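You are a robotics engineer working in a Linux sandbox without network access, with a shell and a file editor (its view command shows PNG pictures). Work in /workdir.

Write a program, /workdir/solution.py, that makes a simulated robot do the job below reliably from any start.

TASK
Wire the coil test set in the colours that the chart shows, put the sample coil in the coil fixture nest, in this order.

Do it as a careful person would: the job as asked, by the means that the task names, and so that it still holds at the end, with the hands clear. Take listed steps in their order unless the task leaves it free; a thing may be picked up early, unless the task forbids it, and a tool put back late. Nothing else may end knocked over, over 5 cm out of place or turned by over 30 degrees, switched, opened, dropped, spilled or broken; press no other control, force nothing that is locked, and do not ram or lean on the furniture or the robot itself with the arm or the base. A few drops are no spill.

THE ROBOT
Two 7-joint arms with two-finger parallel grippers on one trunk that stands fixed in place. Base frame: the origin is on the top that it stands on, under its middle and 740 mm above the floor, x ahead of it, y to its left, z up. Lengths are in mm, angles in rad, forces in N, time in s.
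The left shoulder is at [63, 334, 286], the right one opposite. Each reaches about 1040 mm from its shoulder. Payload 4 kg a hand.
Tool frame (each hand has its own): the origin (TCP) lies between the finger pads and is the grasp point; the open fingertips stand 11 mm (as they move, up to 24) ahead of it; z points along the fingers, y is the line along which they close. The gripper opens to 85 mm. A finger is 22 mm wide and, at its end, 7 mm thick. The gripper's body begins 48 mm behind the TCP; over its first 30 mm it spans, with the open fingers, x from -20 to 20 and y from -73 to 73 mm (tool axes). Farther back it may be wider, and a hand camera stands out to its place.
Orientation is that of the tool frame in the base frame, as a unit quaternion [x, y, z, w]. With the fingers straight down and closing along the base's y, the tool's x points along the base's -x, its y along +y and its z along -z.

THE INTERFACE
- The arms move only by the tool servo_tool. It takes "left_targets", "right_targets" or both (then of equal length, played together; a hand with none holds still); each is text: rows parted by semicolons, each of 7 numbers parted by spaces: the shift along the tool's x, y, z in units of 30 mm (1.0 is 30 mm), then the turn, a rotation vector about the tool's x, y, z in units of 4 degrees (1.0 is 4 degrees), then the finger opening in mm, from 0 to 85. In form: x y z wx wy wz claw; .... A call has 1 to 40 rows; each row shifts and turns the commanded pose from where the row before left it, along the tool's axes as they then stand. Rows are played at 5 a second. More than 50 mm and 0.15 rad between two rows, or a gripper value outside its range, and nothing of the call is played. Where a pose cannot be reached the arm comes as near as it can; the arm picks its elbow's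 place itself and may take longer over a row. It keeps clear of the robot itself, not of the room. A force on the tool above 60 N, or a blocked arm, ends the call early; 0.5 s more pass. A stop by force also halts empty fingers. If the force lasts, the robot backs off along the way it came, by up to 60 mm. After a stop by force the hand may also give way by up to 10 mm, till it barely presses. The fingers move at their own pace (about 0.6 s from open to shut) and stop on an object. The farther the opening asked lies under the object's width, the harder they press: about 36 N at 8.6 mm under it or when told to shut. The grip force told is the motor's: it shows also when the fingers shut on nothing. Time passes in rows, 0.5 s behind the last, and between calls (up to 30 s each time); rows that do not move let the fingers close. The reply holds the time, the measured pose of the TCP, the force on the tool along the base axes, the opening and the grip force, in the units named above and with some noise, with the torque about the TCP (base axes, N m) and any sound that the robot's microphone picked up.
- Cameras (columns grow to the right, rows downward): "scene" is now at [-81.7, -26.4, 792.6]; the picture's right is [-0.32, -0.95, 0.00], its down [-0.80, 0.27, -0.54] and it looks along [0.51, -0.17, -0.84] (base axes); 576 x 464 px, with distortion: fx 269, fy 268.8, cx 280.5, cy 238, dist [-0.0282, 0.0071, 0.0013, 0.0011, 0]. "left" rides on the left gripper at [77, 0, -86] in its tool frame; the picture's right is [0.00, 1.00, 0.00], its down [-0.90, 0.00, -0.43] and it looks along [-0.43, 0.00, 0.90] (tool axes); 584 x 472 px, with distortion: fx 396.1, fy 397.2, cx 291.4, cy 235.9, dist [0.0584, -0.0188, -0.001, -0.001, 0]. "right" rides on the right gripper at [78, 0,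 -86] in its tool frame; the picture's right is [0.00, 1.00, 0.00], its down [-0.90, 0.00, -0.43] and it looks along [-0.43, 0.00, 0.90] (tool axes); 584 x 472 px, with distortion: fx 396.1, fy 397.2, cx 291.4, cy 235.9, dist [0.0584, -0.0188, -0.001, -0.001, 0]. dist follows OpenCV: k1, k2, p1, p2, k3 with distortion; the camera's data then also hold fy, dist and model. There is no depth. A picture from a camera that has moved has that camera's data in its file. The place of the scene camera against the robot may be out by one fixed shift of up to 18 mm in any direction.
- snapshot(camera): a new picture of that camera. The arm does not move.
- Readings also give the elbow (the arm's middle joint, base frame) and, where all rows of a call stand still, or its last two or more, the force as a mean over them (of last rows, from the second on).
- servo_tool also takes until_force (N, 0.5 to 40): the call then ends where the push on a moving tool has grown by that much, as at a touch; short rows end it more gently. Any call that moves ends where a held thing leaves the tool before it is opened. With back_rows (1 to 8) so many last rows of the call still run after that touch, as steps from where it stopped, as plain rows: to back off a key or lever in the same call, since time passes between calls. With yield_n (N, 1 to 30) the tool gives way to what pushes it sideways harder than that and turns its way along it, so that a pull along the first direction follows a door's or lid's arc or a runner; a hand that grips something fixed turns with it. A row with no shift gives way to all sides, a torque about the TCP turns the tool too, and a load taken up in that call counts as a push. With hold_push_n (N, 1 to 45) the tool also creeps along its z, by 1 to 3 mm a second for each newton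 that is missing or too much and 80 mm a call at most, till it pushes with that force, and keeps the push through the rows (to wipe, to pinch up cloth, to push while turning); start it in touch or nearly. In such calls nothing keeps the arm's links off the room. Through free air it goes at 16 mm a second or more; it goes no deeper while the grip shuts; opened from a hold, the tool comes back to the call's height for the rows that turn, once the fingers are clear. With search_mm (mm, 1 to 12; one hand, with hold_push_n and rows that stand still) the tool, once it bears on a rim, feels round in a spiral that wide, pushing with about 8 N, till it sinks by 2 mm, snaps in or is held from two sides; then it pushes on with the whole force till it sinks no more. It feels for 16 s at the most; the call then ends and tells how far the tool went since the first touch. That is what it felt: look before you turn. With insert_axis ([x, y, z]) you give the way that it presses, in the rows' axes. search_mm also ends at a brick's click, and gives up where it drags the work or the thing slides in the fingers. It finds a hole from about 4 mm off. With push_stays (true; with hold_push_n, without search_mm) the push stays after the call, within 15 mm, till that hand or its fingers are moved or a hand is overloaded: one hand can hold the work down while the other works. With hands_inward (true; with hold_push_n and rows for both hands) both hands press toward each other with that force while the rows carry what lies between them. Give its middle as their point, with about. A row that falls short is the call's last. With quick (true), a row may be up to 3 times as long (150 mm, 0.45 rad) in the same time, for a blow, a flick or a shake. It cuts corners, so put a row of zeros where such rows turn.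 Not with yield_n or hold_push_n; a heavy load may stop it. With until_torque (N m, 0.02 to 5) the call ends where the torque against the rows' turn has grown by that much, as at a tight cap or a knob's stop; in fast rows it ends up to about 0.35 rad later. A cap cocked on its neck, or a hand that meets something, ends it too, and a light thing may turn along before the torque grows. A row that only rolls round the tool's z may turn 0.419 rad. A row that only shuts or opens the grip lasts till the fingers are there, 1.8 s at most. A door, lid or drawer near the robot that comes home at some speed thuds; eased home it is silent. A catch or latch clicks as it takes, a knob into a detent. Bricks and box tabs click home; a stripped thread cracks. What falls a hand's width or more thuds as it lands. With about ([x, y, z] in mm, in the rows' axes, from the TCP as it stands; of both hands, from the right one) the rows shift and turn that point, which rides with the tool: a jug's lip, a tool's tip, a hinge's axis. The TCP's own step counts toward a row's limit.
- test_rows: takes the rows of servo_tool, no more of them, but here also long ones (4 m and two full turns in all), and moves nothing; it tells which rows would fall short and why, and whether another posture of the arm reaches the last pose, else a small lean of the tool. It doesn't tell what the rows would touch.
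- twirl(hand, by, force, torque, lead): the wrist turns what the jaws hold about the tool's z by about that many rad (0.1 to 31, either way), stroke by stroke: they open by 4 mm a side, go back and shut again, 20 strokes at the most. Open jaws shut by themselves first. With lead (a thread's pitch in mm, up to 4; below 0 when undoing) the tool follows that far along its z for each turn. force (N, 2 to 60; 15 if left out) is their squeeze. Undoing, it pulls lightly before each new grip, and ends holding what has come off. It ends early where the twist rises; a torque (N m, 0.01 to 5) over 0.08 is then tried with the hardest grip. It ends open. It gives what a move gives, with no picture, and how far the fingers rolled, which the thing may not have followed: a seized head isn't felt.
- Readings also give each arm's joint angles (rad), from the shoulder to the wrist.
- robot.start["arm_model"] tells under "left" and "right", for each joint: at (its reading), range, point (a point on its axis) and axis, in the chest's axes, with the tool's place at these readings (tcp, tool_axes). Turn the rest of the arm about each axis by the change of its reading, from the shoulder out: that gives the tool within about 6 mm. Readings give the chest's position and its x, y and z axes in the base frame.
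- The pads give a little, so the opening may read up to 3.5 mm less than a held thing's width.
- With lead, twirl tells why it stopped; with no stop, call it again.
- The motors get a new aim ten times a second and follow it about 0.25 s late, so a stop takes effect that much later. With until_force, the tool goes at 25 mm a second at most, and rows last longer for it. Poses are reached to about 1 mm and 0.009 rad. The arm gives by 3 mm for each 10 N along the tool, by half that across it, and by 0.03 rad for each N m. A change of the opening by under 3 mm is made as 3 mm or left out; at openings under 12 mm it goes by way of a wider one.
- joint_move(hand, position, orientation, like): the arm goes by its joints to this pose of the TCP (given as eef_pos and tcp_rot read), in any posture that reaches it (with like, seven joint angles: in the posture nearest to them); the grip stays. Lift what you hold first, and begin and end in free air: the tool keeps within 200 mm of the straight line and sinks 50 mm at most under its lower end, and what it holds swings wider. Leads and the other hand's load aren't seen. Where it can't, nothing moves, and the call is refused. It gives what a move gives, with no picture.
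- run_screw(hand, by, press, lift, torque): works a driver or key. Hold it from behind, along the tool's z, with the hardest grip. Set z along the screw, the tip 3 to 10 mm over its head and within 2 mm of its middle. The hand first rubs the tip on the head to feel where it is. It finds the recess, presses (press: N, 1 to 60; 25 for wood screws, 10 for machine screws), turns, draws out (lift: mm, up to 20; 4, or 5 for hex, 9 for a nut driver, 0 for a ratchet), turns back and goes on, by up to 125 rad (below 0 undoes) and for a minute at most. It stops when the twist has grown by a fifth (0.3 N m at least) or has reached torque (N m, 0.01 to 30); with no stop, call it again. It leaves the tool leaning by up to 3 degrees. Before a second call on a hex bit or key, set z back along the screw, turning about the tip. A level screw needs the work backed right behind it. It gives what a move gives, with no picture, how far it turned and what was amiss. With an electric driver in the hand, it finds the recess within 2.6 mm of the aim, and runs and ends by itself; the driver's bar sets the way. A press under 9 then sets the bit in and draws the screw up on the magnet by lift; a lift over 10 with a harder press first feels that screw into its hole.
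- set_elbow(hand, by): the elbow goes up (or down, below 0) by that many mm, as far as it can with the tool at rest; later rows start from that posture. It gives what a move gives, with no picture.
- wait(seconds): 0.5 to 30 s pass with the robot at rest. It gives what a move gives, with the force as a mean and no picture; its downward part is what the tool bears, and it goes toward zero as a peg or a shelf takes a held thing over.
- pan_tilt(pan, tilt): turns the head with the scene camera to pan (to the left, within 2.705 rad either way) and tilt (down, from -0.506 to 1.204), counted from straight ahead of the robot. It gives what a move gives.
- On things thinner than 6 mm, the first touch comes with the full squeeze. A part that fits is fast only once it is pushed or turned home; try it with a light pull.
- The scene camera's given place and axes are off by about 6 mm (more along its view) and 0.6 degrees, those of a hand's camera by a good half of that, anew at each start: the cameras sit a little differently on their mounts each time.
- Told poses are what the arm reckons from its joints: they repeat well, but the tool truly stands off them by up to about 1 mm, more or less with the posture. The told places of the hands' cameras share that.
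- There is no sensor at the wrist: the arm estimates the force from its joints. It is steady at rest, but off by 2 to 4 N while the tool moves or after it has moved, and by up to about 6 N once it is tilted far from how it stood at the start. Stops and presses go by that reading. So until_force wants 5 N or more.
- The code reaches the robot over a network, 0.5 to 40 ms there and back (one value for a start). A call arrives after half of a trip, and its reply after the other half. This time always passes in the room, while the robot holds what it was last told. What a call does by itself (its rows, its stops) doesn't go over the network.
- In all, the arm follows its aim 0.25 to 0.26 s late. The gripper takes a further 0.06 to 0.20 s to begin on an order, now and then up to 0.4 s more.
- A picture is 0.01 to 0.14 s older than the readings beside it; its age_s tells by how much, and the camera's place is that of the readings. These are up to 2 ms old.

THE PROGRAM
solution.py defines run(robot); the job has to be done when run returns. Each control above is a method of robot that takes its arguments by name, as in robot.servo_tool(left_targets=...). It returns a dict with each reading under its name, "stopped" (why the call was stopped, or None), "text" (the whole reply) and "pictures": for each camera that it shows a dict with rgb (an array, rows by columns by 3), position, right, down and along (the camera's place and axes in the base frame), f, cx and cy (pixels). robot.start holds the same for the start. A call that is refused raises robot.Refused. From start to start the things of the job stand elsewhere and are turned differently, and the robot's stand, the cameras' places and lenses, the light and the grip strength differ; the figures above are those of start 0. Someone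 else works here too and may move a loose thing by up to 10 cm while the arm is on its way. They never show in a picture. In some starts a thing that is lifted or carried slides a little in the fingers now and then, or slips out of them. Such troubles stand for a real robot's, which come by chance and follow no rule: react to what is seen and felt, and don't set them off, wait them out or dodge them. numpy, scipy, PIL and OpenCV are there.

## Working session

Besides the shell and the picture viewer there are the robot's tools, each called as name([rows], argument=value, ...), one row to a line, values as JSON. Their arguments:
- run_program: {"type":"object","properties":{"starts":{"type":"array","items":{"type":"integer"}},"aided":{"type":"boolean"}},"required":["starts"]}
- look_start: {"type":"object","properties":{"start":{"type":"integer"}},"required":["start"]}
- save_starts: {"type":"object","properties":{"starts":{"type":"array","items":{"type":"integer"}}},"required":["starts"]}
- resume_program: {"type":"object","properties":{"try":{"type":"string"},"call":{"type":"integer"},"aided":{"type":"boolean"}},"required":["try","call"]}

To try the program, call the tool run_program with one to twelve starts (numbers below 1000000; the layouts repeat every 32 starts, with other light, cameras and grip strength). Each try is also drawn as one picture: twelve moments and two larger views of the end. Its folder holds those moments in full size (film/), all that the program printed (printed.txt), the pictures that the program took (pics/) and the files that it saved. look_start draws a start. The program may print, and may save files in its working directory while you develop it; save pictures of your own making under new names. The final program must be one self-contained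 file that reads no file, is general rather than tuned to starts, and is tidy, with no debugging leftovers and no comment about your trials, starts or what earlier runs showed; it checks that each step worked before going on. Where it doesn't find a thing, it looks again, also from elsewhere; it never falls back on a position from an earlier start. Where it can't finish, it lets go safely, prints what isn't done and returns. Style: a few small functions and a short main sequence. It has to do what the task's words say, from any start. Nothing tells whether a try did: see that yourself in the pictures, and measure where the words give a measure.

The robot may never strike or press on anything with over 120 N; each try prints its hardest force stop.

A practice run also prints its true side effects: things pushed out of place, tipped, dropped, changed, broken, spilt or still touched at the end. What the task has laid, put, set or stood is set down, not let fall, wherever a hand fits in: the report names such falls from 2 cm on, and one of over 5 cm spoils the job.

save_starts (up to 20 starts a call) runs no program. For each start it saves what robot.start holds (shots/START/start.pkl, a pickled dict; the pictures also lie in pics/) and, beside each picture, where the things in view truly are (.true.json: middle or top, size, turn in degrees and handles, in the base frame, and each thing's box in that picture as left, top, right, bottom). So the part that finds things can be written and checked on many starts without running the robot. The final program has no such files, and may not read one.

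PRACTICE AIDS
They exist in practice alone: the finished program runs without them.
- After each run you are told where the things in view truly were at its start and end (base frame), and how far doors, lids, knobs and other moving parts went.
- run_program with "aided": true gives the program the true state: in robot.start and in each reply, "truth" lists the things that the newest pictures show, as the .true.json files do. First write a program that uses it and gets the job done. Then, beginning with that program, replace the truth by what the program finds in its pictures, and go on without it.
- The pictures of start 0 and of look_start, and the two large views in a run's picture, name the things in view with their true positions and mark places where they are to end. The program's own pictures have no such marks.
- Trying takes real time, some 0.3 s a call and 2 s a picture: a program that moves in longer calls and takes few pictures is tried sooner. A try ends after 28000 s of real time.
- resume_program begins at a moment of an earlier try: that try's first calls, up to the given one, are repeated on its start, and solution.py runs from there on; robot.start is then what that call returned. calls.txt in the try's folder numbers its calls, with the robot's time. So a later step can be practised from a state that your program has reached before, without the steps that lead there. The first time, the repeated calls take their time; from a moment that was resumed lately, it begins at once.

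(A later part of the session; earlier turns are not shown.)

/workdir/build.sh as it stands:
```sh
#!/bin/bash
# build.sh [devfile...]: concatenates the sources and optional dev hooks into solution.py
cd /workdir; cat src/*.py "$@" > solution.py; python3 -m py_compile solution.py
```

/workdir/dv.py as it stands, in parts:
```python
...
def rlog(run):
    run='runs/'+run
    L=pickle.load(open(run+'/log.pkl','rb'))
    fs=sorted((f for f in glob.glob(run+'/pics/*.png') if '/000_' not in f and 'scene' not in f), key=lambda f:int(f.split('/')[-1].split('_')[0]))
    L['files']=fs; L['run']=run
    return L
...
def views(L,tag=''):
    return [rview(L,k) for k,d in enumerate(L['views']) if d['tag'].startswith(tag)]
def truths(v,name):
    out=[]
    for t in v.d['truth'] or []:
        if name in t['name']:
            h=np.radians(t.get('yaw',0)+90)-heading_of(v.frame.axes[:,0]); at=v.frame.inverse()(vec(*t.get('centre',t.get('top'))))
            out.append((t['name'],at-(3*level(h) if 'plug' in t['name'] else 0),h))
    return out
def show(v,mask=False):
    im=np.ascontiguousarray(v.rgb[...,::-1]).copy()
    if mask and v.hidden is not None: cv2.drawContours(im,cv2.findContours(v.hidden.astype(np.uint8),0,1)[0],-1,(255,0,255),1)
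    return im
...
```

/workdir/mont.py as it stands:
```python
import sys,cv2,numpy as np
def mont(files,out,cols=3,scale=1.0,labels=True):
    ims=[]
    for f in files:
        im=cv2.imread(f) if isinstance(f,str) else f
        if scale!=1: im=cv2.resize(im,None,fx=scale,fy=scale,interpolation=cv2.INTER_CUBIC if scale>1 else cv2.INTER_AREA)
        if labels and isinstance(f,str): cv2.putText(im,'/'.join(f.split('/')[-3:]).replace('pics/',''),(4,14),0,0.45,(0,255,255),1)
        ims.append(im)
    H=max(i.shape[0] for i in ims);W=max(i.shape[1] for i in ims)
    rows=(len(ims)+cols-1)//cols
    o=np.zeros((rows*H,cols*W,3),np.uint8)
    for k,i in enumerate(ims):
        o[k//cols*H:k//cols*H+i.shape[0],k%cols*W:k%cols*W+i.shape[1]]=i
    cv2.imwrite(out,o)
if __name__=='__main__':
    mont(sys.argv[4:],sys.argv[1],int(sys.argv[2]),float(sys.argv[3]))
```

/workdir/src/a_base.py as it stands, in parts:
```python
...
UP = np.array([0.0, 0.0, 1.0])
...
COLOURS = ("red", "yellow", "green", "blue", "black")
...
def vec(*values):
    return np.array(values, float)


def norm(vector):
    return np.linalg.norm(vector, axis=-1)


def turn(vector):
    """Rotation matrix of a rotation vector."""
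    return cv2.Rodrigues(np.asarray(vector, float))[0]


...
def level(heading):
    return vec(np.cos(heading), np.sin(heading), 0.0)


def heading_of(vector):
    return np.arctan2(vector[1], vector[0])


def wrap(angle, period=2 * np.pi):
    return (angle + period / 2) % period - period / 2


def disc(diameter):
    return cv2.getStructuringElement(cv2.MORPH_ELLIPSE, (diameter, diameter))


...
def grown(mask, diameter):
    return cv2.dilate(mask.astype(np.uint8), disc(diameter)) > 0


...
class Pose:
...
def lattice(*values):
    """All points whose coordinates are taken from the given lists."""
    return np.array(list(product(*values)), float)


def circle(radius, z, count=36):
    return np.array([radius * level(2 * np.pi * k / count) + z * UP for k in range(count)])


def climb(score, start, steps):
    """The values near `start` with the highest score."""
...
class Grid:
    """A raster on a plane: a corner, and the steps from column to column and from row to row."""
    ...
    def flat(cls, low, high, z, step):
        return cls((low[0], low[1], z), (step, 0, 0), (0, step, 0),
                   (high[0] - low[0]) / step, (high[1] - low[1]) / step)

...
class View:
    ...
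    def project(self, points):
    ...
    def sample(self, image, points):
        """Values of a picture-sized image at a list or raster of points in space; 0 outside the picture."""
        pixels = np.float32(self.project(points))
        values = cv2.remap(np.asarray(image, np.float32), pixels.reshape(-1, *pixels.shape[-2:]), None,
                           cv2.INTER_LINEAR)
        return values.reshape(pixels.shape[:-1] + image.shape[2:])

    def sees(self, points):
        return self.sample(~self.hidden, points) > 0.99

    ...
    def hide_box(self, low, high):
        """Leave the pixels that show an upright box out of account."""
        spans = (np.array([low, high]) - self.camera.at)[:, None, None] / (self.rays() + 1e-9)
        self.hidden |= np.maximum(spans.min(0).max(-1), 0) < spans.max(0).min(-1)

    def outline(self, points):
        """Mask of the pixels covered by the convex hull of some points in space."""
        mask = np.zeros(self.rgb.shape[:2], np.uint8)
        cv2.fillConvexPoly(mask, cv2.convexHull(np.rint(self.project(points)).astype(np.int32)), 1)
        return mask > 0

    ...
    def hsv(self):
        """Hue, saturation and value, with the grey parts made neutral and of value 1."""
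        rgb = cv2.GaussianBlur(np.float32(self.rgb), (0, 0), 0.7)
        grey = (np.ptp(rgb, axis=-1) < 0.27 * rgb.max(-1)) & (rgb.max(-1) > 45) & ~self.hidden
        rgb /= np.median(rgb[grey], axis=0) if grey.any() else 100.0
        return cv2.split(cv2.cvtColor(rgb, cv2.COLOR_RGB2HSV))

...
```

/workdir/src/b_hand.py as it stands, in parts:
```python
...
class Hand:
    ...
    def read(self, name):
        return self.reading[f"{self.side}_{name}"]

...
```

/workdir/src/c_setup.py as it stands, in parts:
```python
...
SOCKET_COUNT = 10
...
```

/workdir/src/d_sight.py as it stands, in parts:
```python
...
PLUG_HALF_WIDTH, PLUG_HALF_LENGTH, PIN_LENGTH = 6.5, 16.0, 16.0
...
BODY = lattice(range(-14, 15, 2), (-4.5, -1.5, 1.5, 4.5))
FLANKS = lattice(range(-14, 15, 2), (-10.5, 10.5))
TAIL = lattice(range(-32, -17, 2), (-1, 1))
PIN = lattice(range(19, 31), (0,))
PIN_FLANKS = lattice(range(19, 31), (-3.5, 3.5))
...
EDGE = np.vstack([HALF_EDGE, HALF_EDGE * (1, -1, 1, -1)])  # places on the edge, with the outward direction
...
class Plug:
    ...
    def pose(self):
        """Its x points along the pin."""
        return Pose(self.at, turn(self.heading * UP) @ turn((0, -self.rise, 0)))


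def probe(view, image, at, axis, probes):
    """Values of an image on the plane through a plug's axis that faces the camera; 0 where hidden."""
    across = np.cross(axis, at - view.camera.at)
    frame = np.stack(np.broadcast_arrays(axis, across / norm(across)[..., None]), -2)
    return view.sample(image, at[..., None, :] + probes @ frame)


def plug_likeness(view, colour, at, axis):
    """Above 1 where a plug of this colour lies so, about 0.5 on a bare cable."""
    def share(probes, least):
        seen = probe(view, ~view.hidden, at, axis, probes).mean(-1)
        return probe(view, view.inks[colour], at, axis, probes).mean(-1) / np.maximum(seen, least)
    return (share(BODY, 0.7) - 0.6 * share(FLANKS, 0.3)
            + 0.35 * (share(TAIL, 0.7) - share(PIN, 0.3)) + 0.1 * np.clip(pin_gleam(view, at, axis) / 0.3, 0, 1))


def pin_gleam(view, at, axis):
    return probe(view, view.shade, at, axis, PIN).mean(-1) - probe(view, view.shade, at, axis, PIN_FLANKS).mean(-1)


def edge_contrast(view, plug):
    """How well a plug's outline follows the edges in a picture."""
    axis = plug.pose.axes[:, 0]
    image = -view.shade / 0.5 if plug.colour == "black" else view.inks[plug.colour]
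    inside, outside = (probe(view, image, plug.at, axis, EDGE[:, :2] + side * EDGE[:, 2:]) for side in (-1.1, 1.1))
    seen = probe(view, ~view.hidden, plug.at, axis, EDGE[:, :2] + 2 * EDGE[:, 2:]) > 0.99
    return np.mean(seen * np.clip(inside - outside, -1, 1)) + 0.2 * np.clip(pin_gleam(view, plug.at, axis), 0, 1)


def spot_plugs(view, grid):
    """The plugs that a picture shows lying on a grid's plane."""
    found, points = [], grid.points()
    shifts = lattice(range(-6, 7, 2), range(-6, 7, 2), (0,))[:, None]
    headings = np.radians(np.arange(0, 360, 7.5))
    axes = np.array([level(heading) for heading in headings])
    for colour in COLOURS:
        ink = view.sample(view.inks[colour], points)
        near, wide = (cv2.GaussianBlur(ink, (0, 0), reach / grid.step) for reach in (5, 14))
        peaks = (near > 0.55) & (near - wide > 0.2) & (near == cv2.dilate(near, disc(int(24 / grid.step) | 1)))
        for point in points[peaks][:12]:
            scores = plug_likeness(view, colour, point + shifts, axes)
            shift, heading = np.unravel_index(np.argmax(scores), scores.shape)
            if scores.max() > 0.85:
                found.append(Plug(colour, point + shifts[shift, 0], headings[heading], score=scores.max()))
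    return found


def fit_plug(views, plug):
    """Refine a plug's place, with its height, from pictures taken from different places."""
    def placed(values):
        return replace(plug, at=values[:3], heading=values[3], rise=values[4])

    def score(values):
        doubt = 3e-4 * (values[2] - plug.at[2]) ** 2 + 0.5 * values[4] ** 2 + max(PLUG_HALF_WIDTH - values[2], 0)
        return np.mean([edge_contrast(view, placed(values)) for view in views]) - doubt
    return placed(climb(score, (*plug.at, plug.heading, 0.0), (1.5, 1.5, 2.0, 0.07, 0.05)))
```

```bash
cd /workdir; python3 - <<'E'
s=open('src/d_sight.py').read()
s=s[:s.index('def plug_likeness')]+'''def pin_gleam(view, at, axis):
    ridge = probe(view, view.shade, at, axis, PIN) - probe(view, view.shade, at, axis, PIN_FLANKS).reshape(
        *np.broadcast_shapes(at.shape, axis.shape)[:-1], -1, 2).max(-1)
    return np.clip(ridge, -0.1, 0.5).mean(-1)


def plug_likeness(view, colour, at, axis):
    """Well over 1 where a plug of this colour lies so, about 0.5 on a bare cable."""
    def share(probes, least):
        seen = probe(view, ~view.hidden, at, axis, probes).mean(-1)
        return probe(view, view.inks[colour], at, axis, probes).mean(-1) / np.maximum(seen, least)
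    return (share(BODY, 0.8) - 0.6 * share(FLANKS, 0.3) + 0.35 * (share(TAIL, 0.8) - share(PIN, 0.3))
            + 0.4 * pin_gleam(view, at, axis))


def edge_contrast(view, plug, swell=0.0):
    """How well a plug's outline, widened by `swell` for the blur, follows the edges in a picture."""
    axis = plug.pose.axes[:, 0]
    image = -view.shade / 0.5 if plug.colour == "black" else view.inks[plug.colour]
    inside, outside, beyond = (EDGE[:, :2] + (swell + out) * EDGE[:, 2:] for out in (-1.1, 1.1, 2.0))
    step = probe(view, image, plug.at, axis, inside) - probe(view, image, plug.at, axis, outside)
    seen = probe(view, ~view.hidden, plug.at, axis, beyond) > 0.99
    return np.mean(seen * np.clip(step, -1, 1)) + 0.3 * pin_gleam(view, plug.at, axis)


def spot_plugs(view, grid):
    """The plugs that a picture shows lying on a grid's plane."""
    found, points = [], grid.points()
    shifts = lattice(range(-6, 7, 2), range(-6, 7, 2), (0,))[:, None]
    headings = np.radians(np.arange(0, 360, 7.5))
    axes = np.array([level(heading) for heading in headings])
    for colour in COLOURS:
        ink = view.sample(view.inks[colour], points)
        near, wide = (cv2.GaussianBlur(ink, (0, 0), reach / grid.step) for reach in (5, 14))
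        peaks = (near > 0.55) & (near - wide > 0.2) & (near == cv2.dilate(near, disc(int(24 / grid.step) | 1)))
        for point in points[peaks][:12]:
            scores = plug_likeness(view, colour, point + shifts, axes)
            shift, heading = np.unravel_index(np.argmax(scores), scores.shape)
            plug = Plug(colour, point + shifts[shift, 0], headings[heading], score=scores.max())
            if plug.score > 0.9 and view.sees(plug.pose(lattice((-28, 0, 19), (0,), (3,)))).all():
                found.append(plug)
    return found


def fit_plug(views, plug):
    """Refine a plug's place, with its height, from pictures taken from different places."""
    def placed(values):
        return replace(plug, at=values[:3], heading=values[3], rise=values[4])

    def score(values):
        doubt = (3e-4 * (values[2] - plug.at[2]) ** 2 + values[4] ** 2 + 0.01 * values[5] ** 2
                 + max(PLUG_HALF_WIDTH - values[2], 0))
        return np.mean([edge_contrast(view, placed(values), values[5]) for view in views]) - doubt
    best = climb(score, (*plug.at, plug.heading, 0.0, 0.2), (1.5, 1.5, 2.0, 0.07, 0.05, 0.4))
    return replace(placed(best), score=score(best))


# ---------------------------------------------------------------- finding the coil and its nest

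COIL_RADIUS, COIL_HEIGHT, COIL_PLATE = 18.0, 42.0, 4.0
NEST_FLOOR, NEST_RIM = 62.0, 74.0


def square(half, z):
    """Points along the sides of a square."""
    side = np.arange(-0.9, 1, 0.1)
    return np.vstack([lattice(side * half, (-half, half), (z,)), lattice((-half, half), side * half, (z,))])


def coil_hull(at, margin=0.0):
    return at + np.vstack([circle(COIL_RADIUS + margin, z) for z in (COIL_PLATE, COIL_HEIGHT)])


def coil_likeness(view, at):
    """Near 1 where the coil stands: a round black top, with its yellow winding seen under it."""
    top = np.vstack([circle(radius, COIL_HEIGHT) for radius in (9, 12, 15)])
    black, around = (view.sample(view.inks["black"], at + ring).mean() for ring in (top, circle(24, COIL_HEIGHT)))
    winding = view.outline(coil_hull(at, -2)) & ~view.outline(at + circle(COIL_RADIUS + 1, COIL_HEIGHT))
    yellow = (view.inks["yellow"][winding].sum() + 5) / (winding.sum() + 10)
    return black - around - 0.5 + min(yellow, 0.5)


def spot_coil(view, grid):
    """The likeliest place of the coil in a picture, after its likeness."""
    ink = view.sample(view.inks["black"], grid.points() + (COIL_HEIGHT - grid.corner[2]) * UP)
    near, wide = (cv2.GaussianBlur(ink, (0, 0), reach / grid.step) for reach in (9, 25))
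    peaks = (near - wide > 0.25) & (near - wide == cv2.dilate(near - wide, disc(9)))
    places = [at * (1, 1, 0) + shift for at in grid.points()[peaks][:12] for shift in lattice(*[(-3, 0, 3)] * 2, (0,))]
    return max(((coil_likeness(view, at), at) for at in places), key=lambda pair: pair[0], default=(0.0, None))


def outline_contrast(view, image, inside, outside, covered=None):
    """The mean step of an image from points inside an outline to points outside, where they are seen."""
    free = ~view.hidden if covered is None else ~view.hidden & ~covered
    seen = np.minimum(view.sample(free, inside), view.sample(free, outside)) > 0.99
    return np.mean(seen * (view.sample(image, inside) - view.sample(image, outside)))


def fit_coil(views, at):
    """The coil's pose: its place by its round top, its turn by its square foot."""
    def top_fit(values):
        rings = [vec(*values, 0) + circle(COIL_RADIUS + out, COIL_HEIGHT, 72) for out in (-1.2, 1.2)]
        return sum(outline_contrast(view, -np.minimum(view.shade, 1), *rings) for view in views)

    def foot_fit(angle):
        sides = [Pose(at, turn(angle * UP))(square(COIL_RADIUS + out, COIL_PLATE / 2)) for out in (-1.5, 1.5)]
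        return sum(outline_contrast(view, -np.minimum(view.shade, 1), *sides, cover) for view, cover in covers)

    at = vec(*climb(top_fit, at[:2], (2, 2)), 0)
    covers = [(view, view.outline(coil_hull(at, 0.5))) for view in views]
    return Pose(at, turn(max(np.radians(np.arange(90)), key=foot_fit) * UP))


def fit_nest(view, guess):
    """The middle of the nest's floor, found by its pale square rim; None if it isn't there."""
    grid = Grid.flat(guess - 60, guess + 60, NEST_RIM, 0.5)
    away = np.abs(np.indices((129, 129)) - 64).max(0) / 2
    pale = view.sample(view.rgb[..., 0], grid.points())
    score = cv2.matchTemplate(pale, np.float32(np.abs(away - 23) < 2.5), cv2.TM_CCOEFF_NORMED)
    row, column = np.unravel_index(np.argmax(score), score.shape)
    return grid.point(row + 64, column + 64) + (NEST_FLOOR - NEST_RIM) * UP if score.max() > 0.5 else None


# ---------------------------------------------------------------- reading the chart

def chart_colours(view):
    """The colours of the chart's row of dots from left to right, or None if they can't be read."""
    inks = dict(view.inks, black=np.float32(view.hsv[2] < 0.55) * (view.hsv[1] < 0.5) * ~view.hidden)
    depth = cv2.distanceTransform(np.uint8(sum(inks.values()) > 0.45), cv2.DIST_L2, 5)
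    labels, count = ndimage.label((depth > 3.9) & (cv2.dilate(depth, disc(15)) < 10))
    dots = np.array(ndimage.center_of_mass(depth, labels, range(1, count + 1)))
    rightward = np.diff(view.project(view.camera((0, 0, 300)) + lattice((0, 10), (0,), (0,))), axis=0)[0, ::-1]
    for first, last in combinations(dots, 2):
        along = (last - first) / norm(last - first)
        row = dots[np.abs((dots - first) @ (along[1], -along[0])) < 3]
        if len(row) == SOCKET_COUNT and abs(along @ rightward) > 0.9 * norm(rightward):
            spots = np.rint(row[np.argsort(row @ rightward)]).astype(int)
            colours = [max(COLOURS, key=lambda colour: inks[colour][r - 2:r + 3, c - 2:c + 3].sum()) for r, c in spots]
            if all(colours.count(colour) == 2 for colour in COLOURS):
                return colours
    return None
'''
open('src/d_sight.py','w').write(s)
E
./build.sh; cat > t.py <<'E'
from dv import *
def prep(v,L):
    s=L['extra']['sockets']; v.hidden=grown(v.hidden,9); v.hide_box((s[0,0]-47,-1,0),(s[-1,0]+47,400,64))
G=Grid.flat((-600,-310),(600,150),6.5,2)
errs={c:[] for c in COLOURS}; t0=time.time(); nv=0
np.set_printoptions(precision=2)
for s in (2,8,9,12,17,25):
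    L=rlog(f'010_start{s}'); so=L['extra']['sockets']
    print(s,''.join(c[0] if c!='black' else 'k' for c in chart_colours(views(L,'chart')[0]) or []), fit_nest(views(L,'nest')[0],vec(so[4:8,0].mean(),55,0))-(so[4:8,0].mean(),0,0))
    V=[v for v in views(L,'survey')+views(L,'coil')+views(L,'close') if v.camera.axes[2,2]<-0.7]
    for v in V: prep(v,L)
    cv=[v for v in V if v.tag=='coil']; _,cat,ch=truths(cv[0],'sample coil')[0]; cat[2]=0
    print('  coil',cat,[(round(float(a),2),None if b is None else int(norm(b-cat))) for a,b in (spot_coil(v,G) for v in V)])
    c=fit_coil(cv,spot_coil(cv[0],G)[1]); print('  fit',c.at-cat,np.degrees(wrap(heading_of(c.axes[:,0])-ch,np.pi/2)).round(1))
    for v in V:
        m=v.outline(coil_hull(cat,8)); v.hidden|=m
        for ink in v.inks.values(): ink[m]=0
        found=spot_plugs(v,G); tr=truths(v,'plug'); used=set()
        for n,at,h in tr:
            m=[k for k,p in enumerate(found) if p.colour==n.split()[0] and norm(p.at-at)<12]
            vis=v.sees(at+np.outer((-30,-15,0,21),level(h))).all()
            used|=set(m)
            if not m:
                if vis: print('miss',s,v.k,v.tag,n,at,round(float(plug_likeness(v,n.split()[0],at,level(h))),2))
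                continue
            p=found[m[0]]; q=fit_plug([v],p)
            errs[p.colour].append([p.score,q.score,v.camera.at[2],*[(x.at-at)@level(h+a) for x in (p,q) for a in (0,np.pi/2)],q.at[2],np.degrees(wrap(p.heading-h)),np.degrees(wrap(q.heading-h))])
        for k,p in enumerate(found):
            if k not in used: print('false',s,v.k,v.tag,p.colour,p.at,round(p.score,2),round(fit_plug([v],p).score,2))
for c,e in errs.items():
    e=np.array(e)
    for name,sel in (('far',e[:,2]>300),('near',e[:,2]<=300)): print(c,name,sel.sum(),'minscore',e[sel,:2].min(0),'mean',e[sel,3:].mean(0),'max',np.abs(e[sel,3:]).max(0))
E
python3 t.py
```

```text
2  [ 0.  54.5 62. ]Traceback (most recent call last):
  File "/workdir/t.py", line 12, in <module>
    cv=[v for v in V if v.tag=='coil']; _,cat,ch=truths(cv[0],'sample coil')[0]; cat[2]=0
                                                        ~~^^^
IndexError: list index out of range
```

```bash
cd /workdir; python3 - <<'E'
s=open('t.py').read()
s=s.replace("cv=[v for v in V if v.tag=='coil']; _,cat,ch=truths(cv[0],'sample coil')[0]; cat[2]=0","cv=[v for v in V if v.tag=='coil']; V[0].d['truth']+=[t for t in L['start']['truth'] if 'sample' in t['name']]; _,cat,ch=truths(V[0],'sample coil')[0]; cat[2]=0")
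s=s.replace("    c=fit_coil(cv","    if cv: c=fit_coil(cv")
open('t.py','w').write(s)
E
python3 t.py; cat > t2.py <<'E'
from dv import *
ims=[]
for s in (2,8,9,12,17,25):
    L=rlog(f'010_start{s}'); view=views(L,'chart')[0]
    inks = dict(view.inks, black=np.float32(view.hsv[2] < 0.55) * (view.hsv[1] < 0.5) * ~view.hidden)
    m=sum(inks.values())>0.45
    ims+=[show(view)[130:330,80:520],cv2.cvtColor(np.uint8(m*255),cv2.COLOR_GRAY2BGR)[130:330,80:520]]
mont(ims,'v/a.png',4,1)
E
python3 t2.py
```

```text
2  [ 0.  54.5 62. ]
  coil [489.99  26.87   0.  ] [(0.14, 980), (-0.14, 704), (0.89, 0), (-0.12, 200), (0.34, 205), (-0.09, 197), (0.34, 202)]
8  [-0. 54. 62.]
  coil [ 308.02 -126.8     0.  ] [(0.01, 706), (-0.05, 215), (0.94, 2), (0.85, 2), (0.77, 0), (-0.15, 192), (-0.18, 197), (0.67, 5), (0.47, 4)]
  fit [ 1.68 -0.3   0.  ] 4.0
miss 8 21 close green plug black plug [ 105.03 -173.73    7.  ] 0.93
9  [ 0.  54.5 62. ]
  coil [355.17  50.55   0.  ] [(-0.04, 790), (-0.15, 290), (0.75, 4), (-0.2, 264), (-0.21, 271), (0.0, None), (-0.23, 247)]
  fit [-0.96  3.66  0.  ] -3.8
12  [ 0. 55. 62.]
  coil [ 292.92 -200.18    0.  ] [(0.0, 611), (0.93, 3), (0.8, 2), (0.78, 0), (-0.14, 142), (0.87, 1), (-0.24, 570), (0.0, None), (-0.08, 241), (-0.15, 48)]
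  fit [1.11 0.18 0.  ] -5.0
miss 12 17 close green plug yellow plug [-412.08 -158.62    7.  ] 1.18
17  [ 0.  54.5 62. ]
  coil [326.02 -20.5    0.  ] [(0.04, 640), (-0.07, 190), (0.86, 2), (0.79, 1), (0.78, 1), (-0.13, 165), (-0.14, 174), (0.0, None), (0.0, None)]
  fit [ 0.01 -0.15  0.  ] 3.9
miss 17 11 survey yellow plug [-208.01   -8.71    7.  ] 1.49
false 17 12 survey black [-276.  -188.     6.5] 0.92 0.23
25  [-0.5 54.5 62. ]
  coil [ 284.23 -173.24    0.  ] [(-0.09, 614), (0.31, 7), (0.7, 3), (0.84, 0), (0.73, 1), (-0.11, 643), (-0.12, 641), (-0.05, 634), (0.03, 633)]
  fit [-1.13  0.23  0.  ] 4.9
red far 16 minscore [1.2  0.67] mean [ 0.23  0.17 -0.36  0.01  7.63  0.67  0.55] max [2.29 1.89 2.07 1.46 9.65 5.42 2.07]
red near 16 minscore [1.22 0.71] mean [  0.04  -0.37   0.22   0.16   7.37 -11.94 -10.74] max [  9.5    2.39   2.33   1.35   8.26 170.48 179.25]
yellow far 14 minscore [1.34 0.51] mean [ 0.28  0.14 -0.38 -0.14  7.46 -0.59  0.69] max [3.23 1.66 2.2  1.09 8.29 2.52 5.99]
yellow near 12 minscore [1.42 0.92] mean [-0.07 -0.05 -0.04 -0.07  7.2  -0.21  0.3 ] max [2.43 1.63 0.91 0.82 8.1  2.51 2.84]
green far 16 minscore [1.08 0.65] mean [-0.03  0.23 -0.5   0.18  7.46 -0.49  0.16] max [3.28 2.   2.65 2.63 9.14 4.58 1.21]
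green near 23 minscore [1.17 0.81] mean [-0.51 -0.15 -0.11 -0.06  7.63  1.02 -0.6 ] max [ 4.05  1.92  2.3   1.74 10.02  4.58  3.78]
blue far 16 minscore [1.31 0.69] mean [-0.03  0.21 -0.37 -0.05  7.65  0.31 -0.31] max [ 3.37  2.82  2.66  2.21 10.3   5.44  2.61]
blue near 16 minscore [1.24 0.74] mean [-0.04  0.29 -0.19  0.08  7.25 -0.79 -0.71] max [4.05 2.08 1.48 0.87 8.52 2.06 4.53]
black far 16 minscore [1.02 0.47] mean [-0.47 -0.25 -0.49 -0.11  8.77  0.68  0.48] max [ 4.99  1.89  1.74  2.22 10.94  6.48  4.76]
black near 20 minscore [0.99 0.63] mean [-0.12  0.19 -0.73 -0.19  8.04 -0.39  0.06] max [ 6.89  2.09  3.95  3.1  10.06  7.42  6.19]
```

View /workdir/v/a.png

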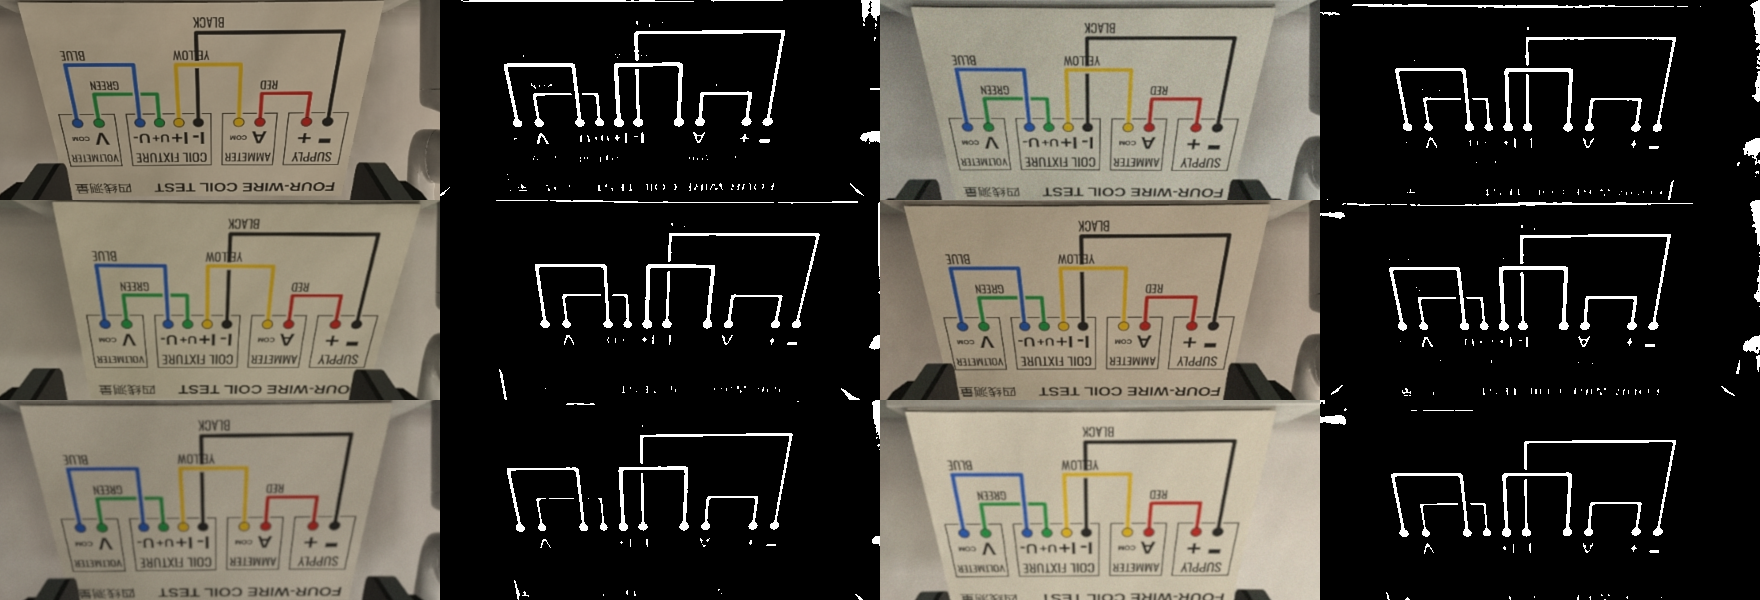

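```bash
cd /workdir; python3 - <<'E'
s=open('src/d_sight.py').read()
a=s.index('    inks = dict(view.inks, black'); b=s.index('    rightward = ')
s=s[:a]+'''    _, saturation, value = view.hsv
    inks = dict(view.inks, black=0.5 * (1 - saturation))
    print_ = cv2.morphologyEx(value * (1 - saturation), cv2.MORPH_BLACKHAT, disc(25))
    blots = cv2.morphologyEx(print_, cv2.MORPH_OPEN, disc(7))
    labels, count = ndimage.label((blots > 0.4) & (blots > 0.85 * cv2.dilate(blots, disc(11))) & ~view.hidden)
    dots = np.array(ndimage.center_of_mass(blots, labels, range(1, count + 1)))
'''.replace('print_','marks')+s[b:]
open('src/d_sight.py','w').write(s)
E
./build.sh; cat > t2.py <<'E'
from dv import *
ims=[]
for s in (2,8,9,12,17,25):
    L=rlog(f'010_start{s}'); print(chart_colours(views(L,'chart')[0]))
    for v in views(L,'coil')+[v for v in views(L,'close') if s in(12,25)]:
        v.d['truth']+=[t for t in L['start']['truth'] if 'sample' in t['name']]; _,cat,ch=truths(v,'sample coil')[0]; cat[2]=0
        if not v.sees(cat+circle(30,20)).all(): continue
        c=v.project(cat+(0,0,20)); K=4
        M=np.array([[K,0,180-K*c[0]],[0,K,180-K*c[1]]]); im=cv2.warpAffine(show(v),M,(360,360),flags=cv2.INTER_CUBIC); im=np.clip(im*(150/np.median(im)),0,255).astype(np.uint8)
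        P=Pose(cat,turn(ch*UP))
        for pts,col in ((circle(18,42),(0,0,255)),(square(18,4),(0,255,0)),(square(18,0),(255,0,0))):
            for p in v.project(P(pts)): cv2.circle(im,tuple(int(x) for x in np.rint(M@[*p,1])),1,col,-1)
        ims.append(im)
mont(ims[:12],'v/a.png',4,1)
E
python3 t2.py
```

```text
['black', 'red', 'red', 'yellow', 'black', 'yellow', 'green', 'blue', 'green', 'blue']
['black', 'red', 'red', 'yellow', 'black', 'yellow', 'green', 'blue', 'green', 'blue']
['black', 'red', 'red', 'yellow', 'black', 'yellow', 'green', 'blue', 'green', 'blue']
['black', 'red', 'red', 'yellow', 'black', 'yellow', 'green', 'blue', 'green', 'blue']
['black', 'red', 'red', 'yellow', 'black', 'yellow', 'green', 'blue', 'green', 'blue']
['black', 'red', 'red', 'yellow', 'black', 'yellow', 'green', 'blue', 'green', 'blue']
```

View /workdir/v/a.png

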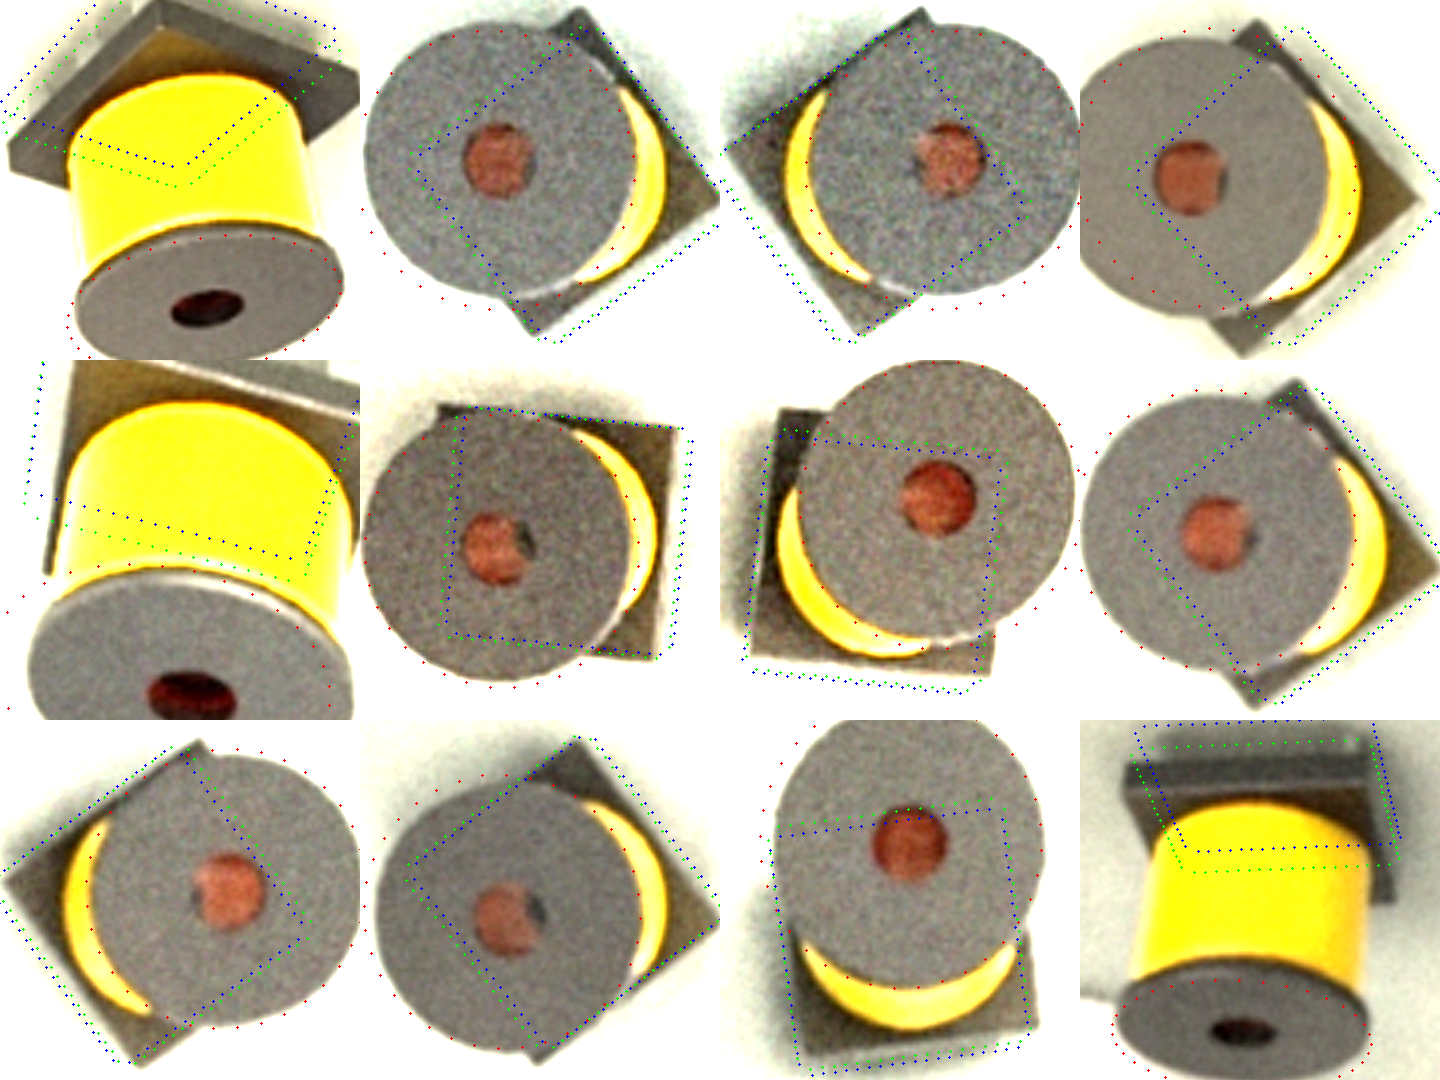

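```bash
cd /workdir; cat > t2.py <<'E'
from dv import *
ims=[];items=[]
for s in (2,8,9,12,17,25):
    L=rlog(f'010_start{s}')
    for v in views(L,'coil')+views(L,'close')+views(L,'survey'):
        v.d['truth']+=[t for t in L['start']['truth'] if 'sample' in t['name']]; _,cat,ch=truths(v,'sample coil')[0]; cat[2]=0
        if not v.sees(cat+circle(22,20)).all(): continue
        P=Pose(cat,turn(ch*UP)); d=cat-v.camera.at; el=np.degrees(np.arcsin(-d[2]/norm(d)))
        if norm(d)<330 and el>60: items.append((v,P))
        if el<50 and norm(d)<400:
            c=v.project(cat+(0,0,20)); K=6*norm(d)/396
            M=np.array([[-K,0,200+K*c[0]],[0,-K,200+K*c[1]]]); im=cv2.warpAffine(show(v),M,(400,400),flags=cv2.INTER_CUBIC); im=np.clip(im*(130/np.median(im)),0,255).astype(np.uint8)
            for z,col in ((0,(255,0,0)),(8,(0,255,0)),(12,(0,0,255))):
                for p in v.project(P(lattice((-18,18),(-18,18),(z,)))): cv2.circle(im,tuple(int(x) for x in np.rint(M@[*p,1])),2,col,-1)
            cv2.putText(im,'%d %d'%(s,el),(5,20),0,.6,(0,0,255),1); ims.append(im)
mont(ims[:8],'v/a.png',4,1)
def top(x): return sum(outline_contrast(v,-np.minimum(v.shade,1),*[P(circle(x[0]+o,x[1],72)) for o in (-1,1)]) for v,P in items)
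print(climb(top,(17,42),(1,2)))
def foot(x): return sum(outline_contrast(v,-np.minimum(v.shade,1),*[P(square(x[0]+o,x[1])) for o in (-1,1)],v.outline(P(np.vstack([circle(17.5,z) for z in (12,42)])))) for v,P in items)
print(climb(foot,(18,8),(1,2)))
E
python3 t2.py
```

```text
[17.7 42.5]
[19. 12.]
```

View /workdir/v/a.png

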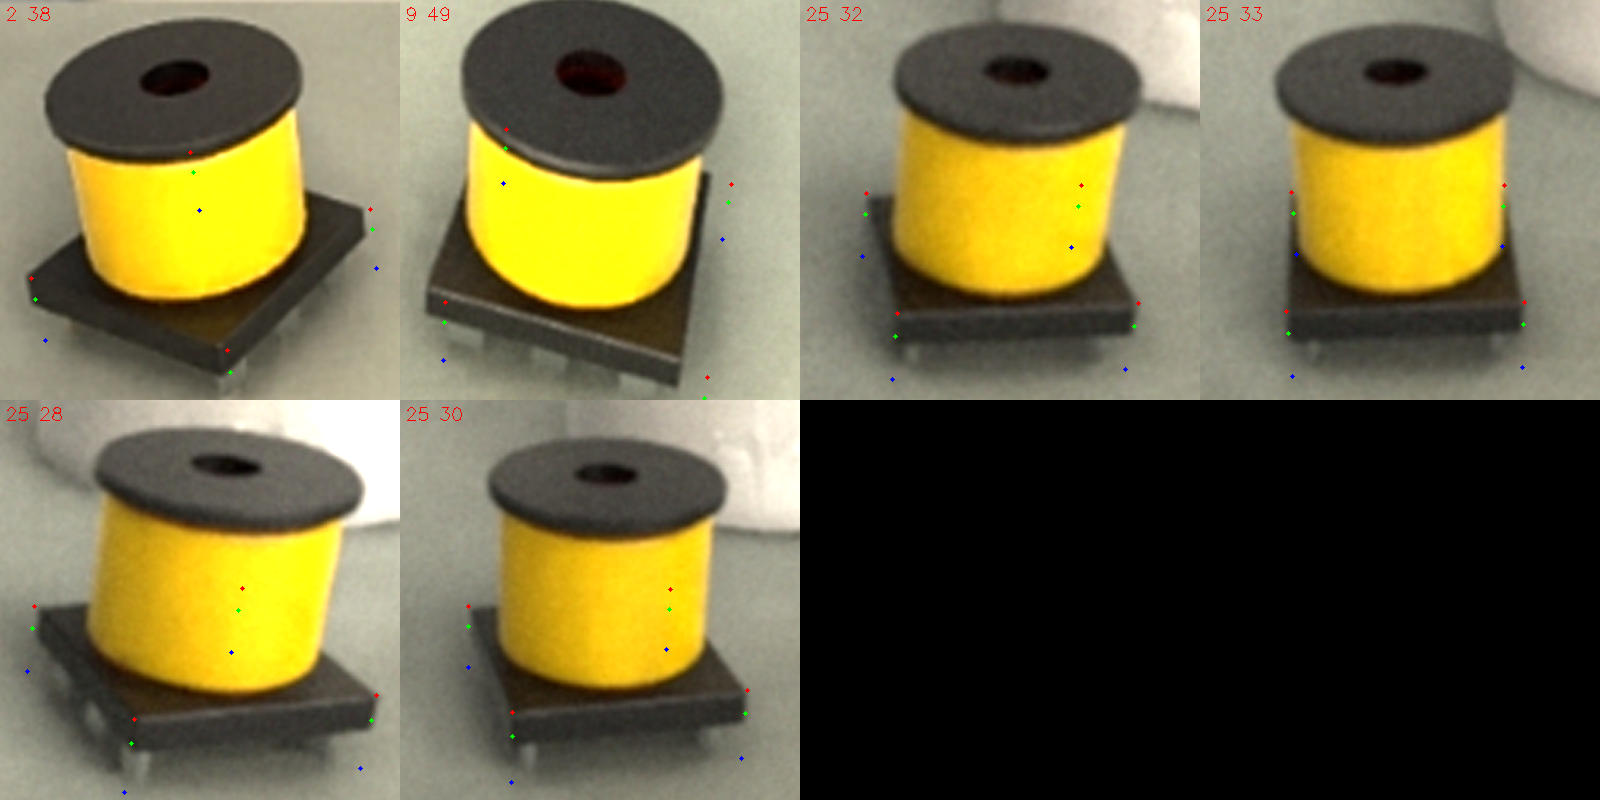

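```bash
cd /workdir; python3 - <<'E'
s=open('src/d_sight.py').read()
s=s.replace("COIL_RADIUS, COIL_HEIGHT, COIL_PLATE = 18.0, 42.0, 4.0","COIL_RADIUS, COIL_HEIGHT, COIL_PLATE = 17.7, 42.0, 12.0  # its square plate stands on short legs")
a=s.index('def fit_coil'); b=s.index('def fit_nest')
s=s[:a]+'''def fit_coil(views, at):
    """The coil's pose: its place by its round top, its turn by its square plate."""
    def top_fit(values):
        rings = [vec(*values[:2], 0) + circle(COIL_RADIUS + out, values[2], 72) for out in (-1.2, 1.2)]
        contrast = np.mean([outline_contrast(view, -np.minimum(view.shade, 1), *rings) for view in views])
        return contrast - 0.002 * (values[2] - COIL_HEIGHT) ** 2

    def plate_fit(angle):
        sides = [Pose(at, turn(angle * UP))(square(18.7 + out, COIL_PLATE)) for out in (-1.5, 1.5)]
        return sum(outline_contrast(view, -np.minimum(view.shade, 1), *sides, cover) for view, cover in covers)

    at = climb(top_fit, (*at[:2], COIL_HEIGHT), (2, 2, 2)) - COIL_HEIGHT * UP
    covers = [(view, view.outline(coil_hull(at, 0.5))) for view in views]
    angles = np.radians(np.arange(90))
    scores = ndimage.gaussian_filter1d([plate_fit(angle) for angle in angles], 3, mode="wrap")
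    return Pose(at, turn(angles[np.argmax(scores)] * UP))


'''+s[b:]
open('src/d_sight.py','w').write(s)
E
./build.sh; cat > t.py <<'E'
from dv import *
def prep(v,L):
    s=L['extra']['sockets']; v.hidden=grown(v.hidden,9); v.hide_box((s[0,0]-47,-1,0),(s[-1,0]+47,400,64))
G=Grid.flat((-600,-310),(600,150),6.5,2)
for s in (2,8,9,12,17,25):
    L=rlog(f'010_start{s}'); so=L['extra']['sockets']
    V=[v for v in views(L,'survey')+views(L,'coil')+views(L,'close')]
    for v in V: prep(v,L)
    cv=[v for v in V if v.tag=='coil']; V[0].d['truth']+=[t for t in L['start']['truth'] if 'sample' in t['name']]; _,cat,ch=truths(V[0],'sample coil')[0]; cat[2]=0
    c=fit_coil(cv,spot_coil(cv[0],G)[1]); print(s,'coil',c.at-cat,np.degrees(wrap(heading_of(c.axes[:,0])-ch,np.pi/2)).round(1),'sockets',cv[0].frame(so[[0,4,9]]).ravel())
    cl=[v for v in V if v.tag.startswith('close')]
    for a,b in zip(cl[::2],cl[1::2]):
        col=a.tag.split()[1]
        for n,at,h in truths(b,col+' plug'):
            if norm((at-b.pose.at)[:2])<20:
                q=fit_plug([a,b],Plug(col,at+(1,1,0),h+.05)); print('    ',col,at,'tilt',round(np.degrees(np.arccos(-b.camera.axes[2,2]))),q.at-at,np.degrees([wrap(q.heading-h),q.rise]),round(q.score,2))
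E
python3 t.py
```

```text
2 coil [-7.6 -1.6  3.2] -0.0 sockets [154.5 -99.6  30.4 460.7 -99.7  30.4 744.6 -99.8  30.4]
     black [-225.   -99.3    7. ] tilt 51 [-0.1  0.6  1.2] [0.3 4.1] 0.64
     black [301.  -67.3   7. ] tilt 1 [-1.1 -0.2 -0.4] [-0.7  2.4] 0.63Traceback (most recent call last):
  File "/workdir/t.py", line 16, in <module>
    q=fit_plug([a,b],Plug(col,at+(1,1,0),h+.05)); print('    ',col,at,'tilt',round(np.degrees(np.arccos(-b.camera.axes[2,2]))),q.at-at,np.degrees([wrap(q.heading-h),q.rise]),round(q.score,2))
  File "/workdir/solution.py", line 656, in fit_plug
    best = climb(score, (*plug.at, plug.heading, 0.0, 0.2), (1.5, 1.5, 2.0, 0.07, 0.05, 0.4))
  File "/workdir/solution.py", line 135, in climb
    best = minimize(lambda values: -score(values), best, method="Nelder-Mead",
           ~~~~~~~~^^^^^^^^^^^^^^^^^^^^^^^^^^^^^^^^^^^^^^^^^^^^^^^^^^^^^^^^^^^
                    options=dict(initial_simplex=simplex, xatol=0.02, fatol=1e-4, maxfev=250)).x
                    ^^^^^^^^^^^^^^^^^^^^^^^^^^^^^^^^^^^^^^^^^^^^^^^^^^^^^^^^^^^^^^^^^^^^^^^^^^
    res = _minimize_neldermead(fun, x0, args, callback, bounds=bounds,
                               **options)
    fsim[k] = func(sim[k])
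              ~~~~^^^^^^^^
    fx = function(np.copy(x), *(wrapper_args + args))
  File "/workdir/solution.py", line 135, in <lambda>
    best = minimize(lambda values: -score(values), best, method="Nelder-Mead",
                                    ~~~~~^^^^^^^^
  File "/workdir/solution.py", line 655, in score
    return np.mean([edge_contrast(view, placed(values), values[5]) for view in views]) - doubt
                    ~~~~~~~~~~~~~^^^^^^^^^^^^^^^^^^^^^^^^^^^^^^^^^
  File "/workdir/solution.py", line 621, in edge_contrast
    image = -view.shade / 0.5 if plug.colour == "black" else view.inks[plug.colour]
                                                             ^^^^^^^^^
    val = self.func(instance)
  File "/workdir/solution.py", line 236, in inks
    inks["black"] = np.clip((0.85 - self.shade) / 0.5, 0, 1) * np.clip(1 - 2 * cv2.dilate(vivid, disc(3)), 0, 1)
                                    ^^^^^^^^^^
    val = self.func(instance)
  File "/workdir/solution.py", line 228, in shade
    return 100 * self.hsv[2] / cv2.GaussianBlur(np.float32(cv2.medianBlur(levels, self.pixels(95))), (0, 0), 3)
                                                           ~~~~~~~~~~~~~~^^^^^^^^^^^^^^^^^^^^^^^^^
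cv2.error: OpenCV(4.12.0) /io/opencv/modules/imgproc/src/median_blur.simd.hpp:338: error: (-215:Assertion failed) b < 16 in function 'medianBlur_8u_O1'
```

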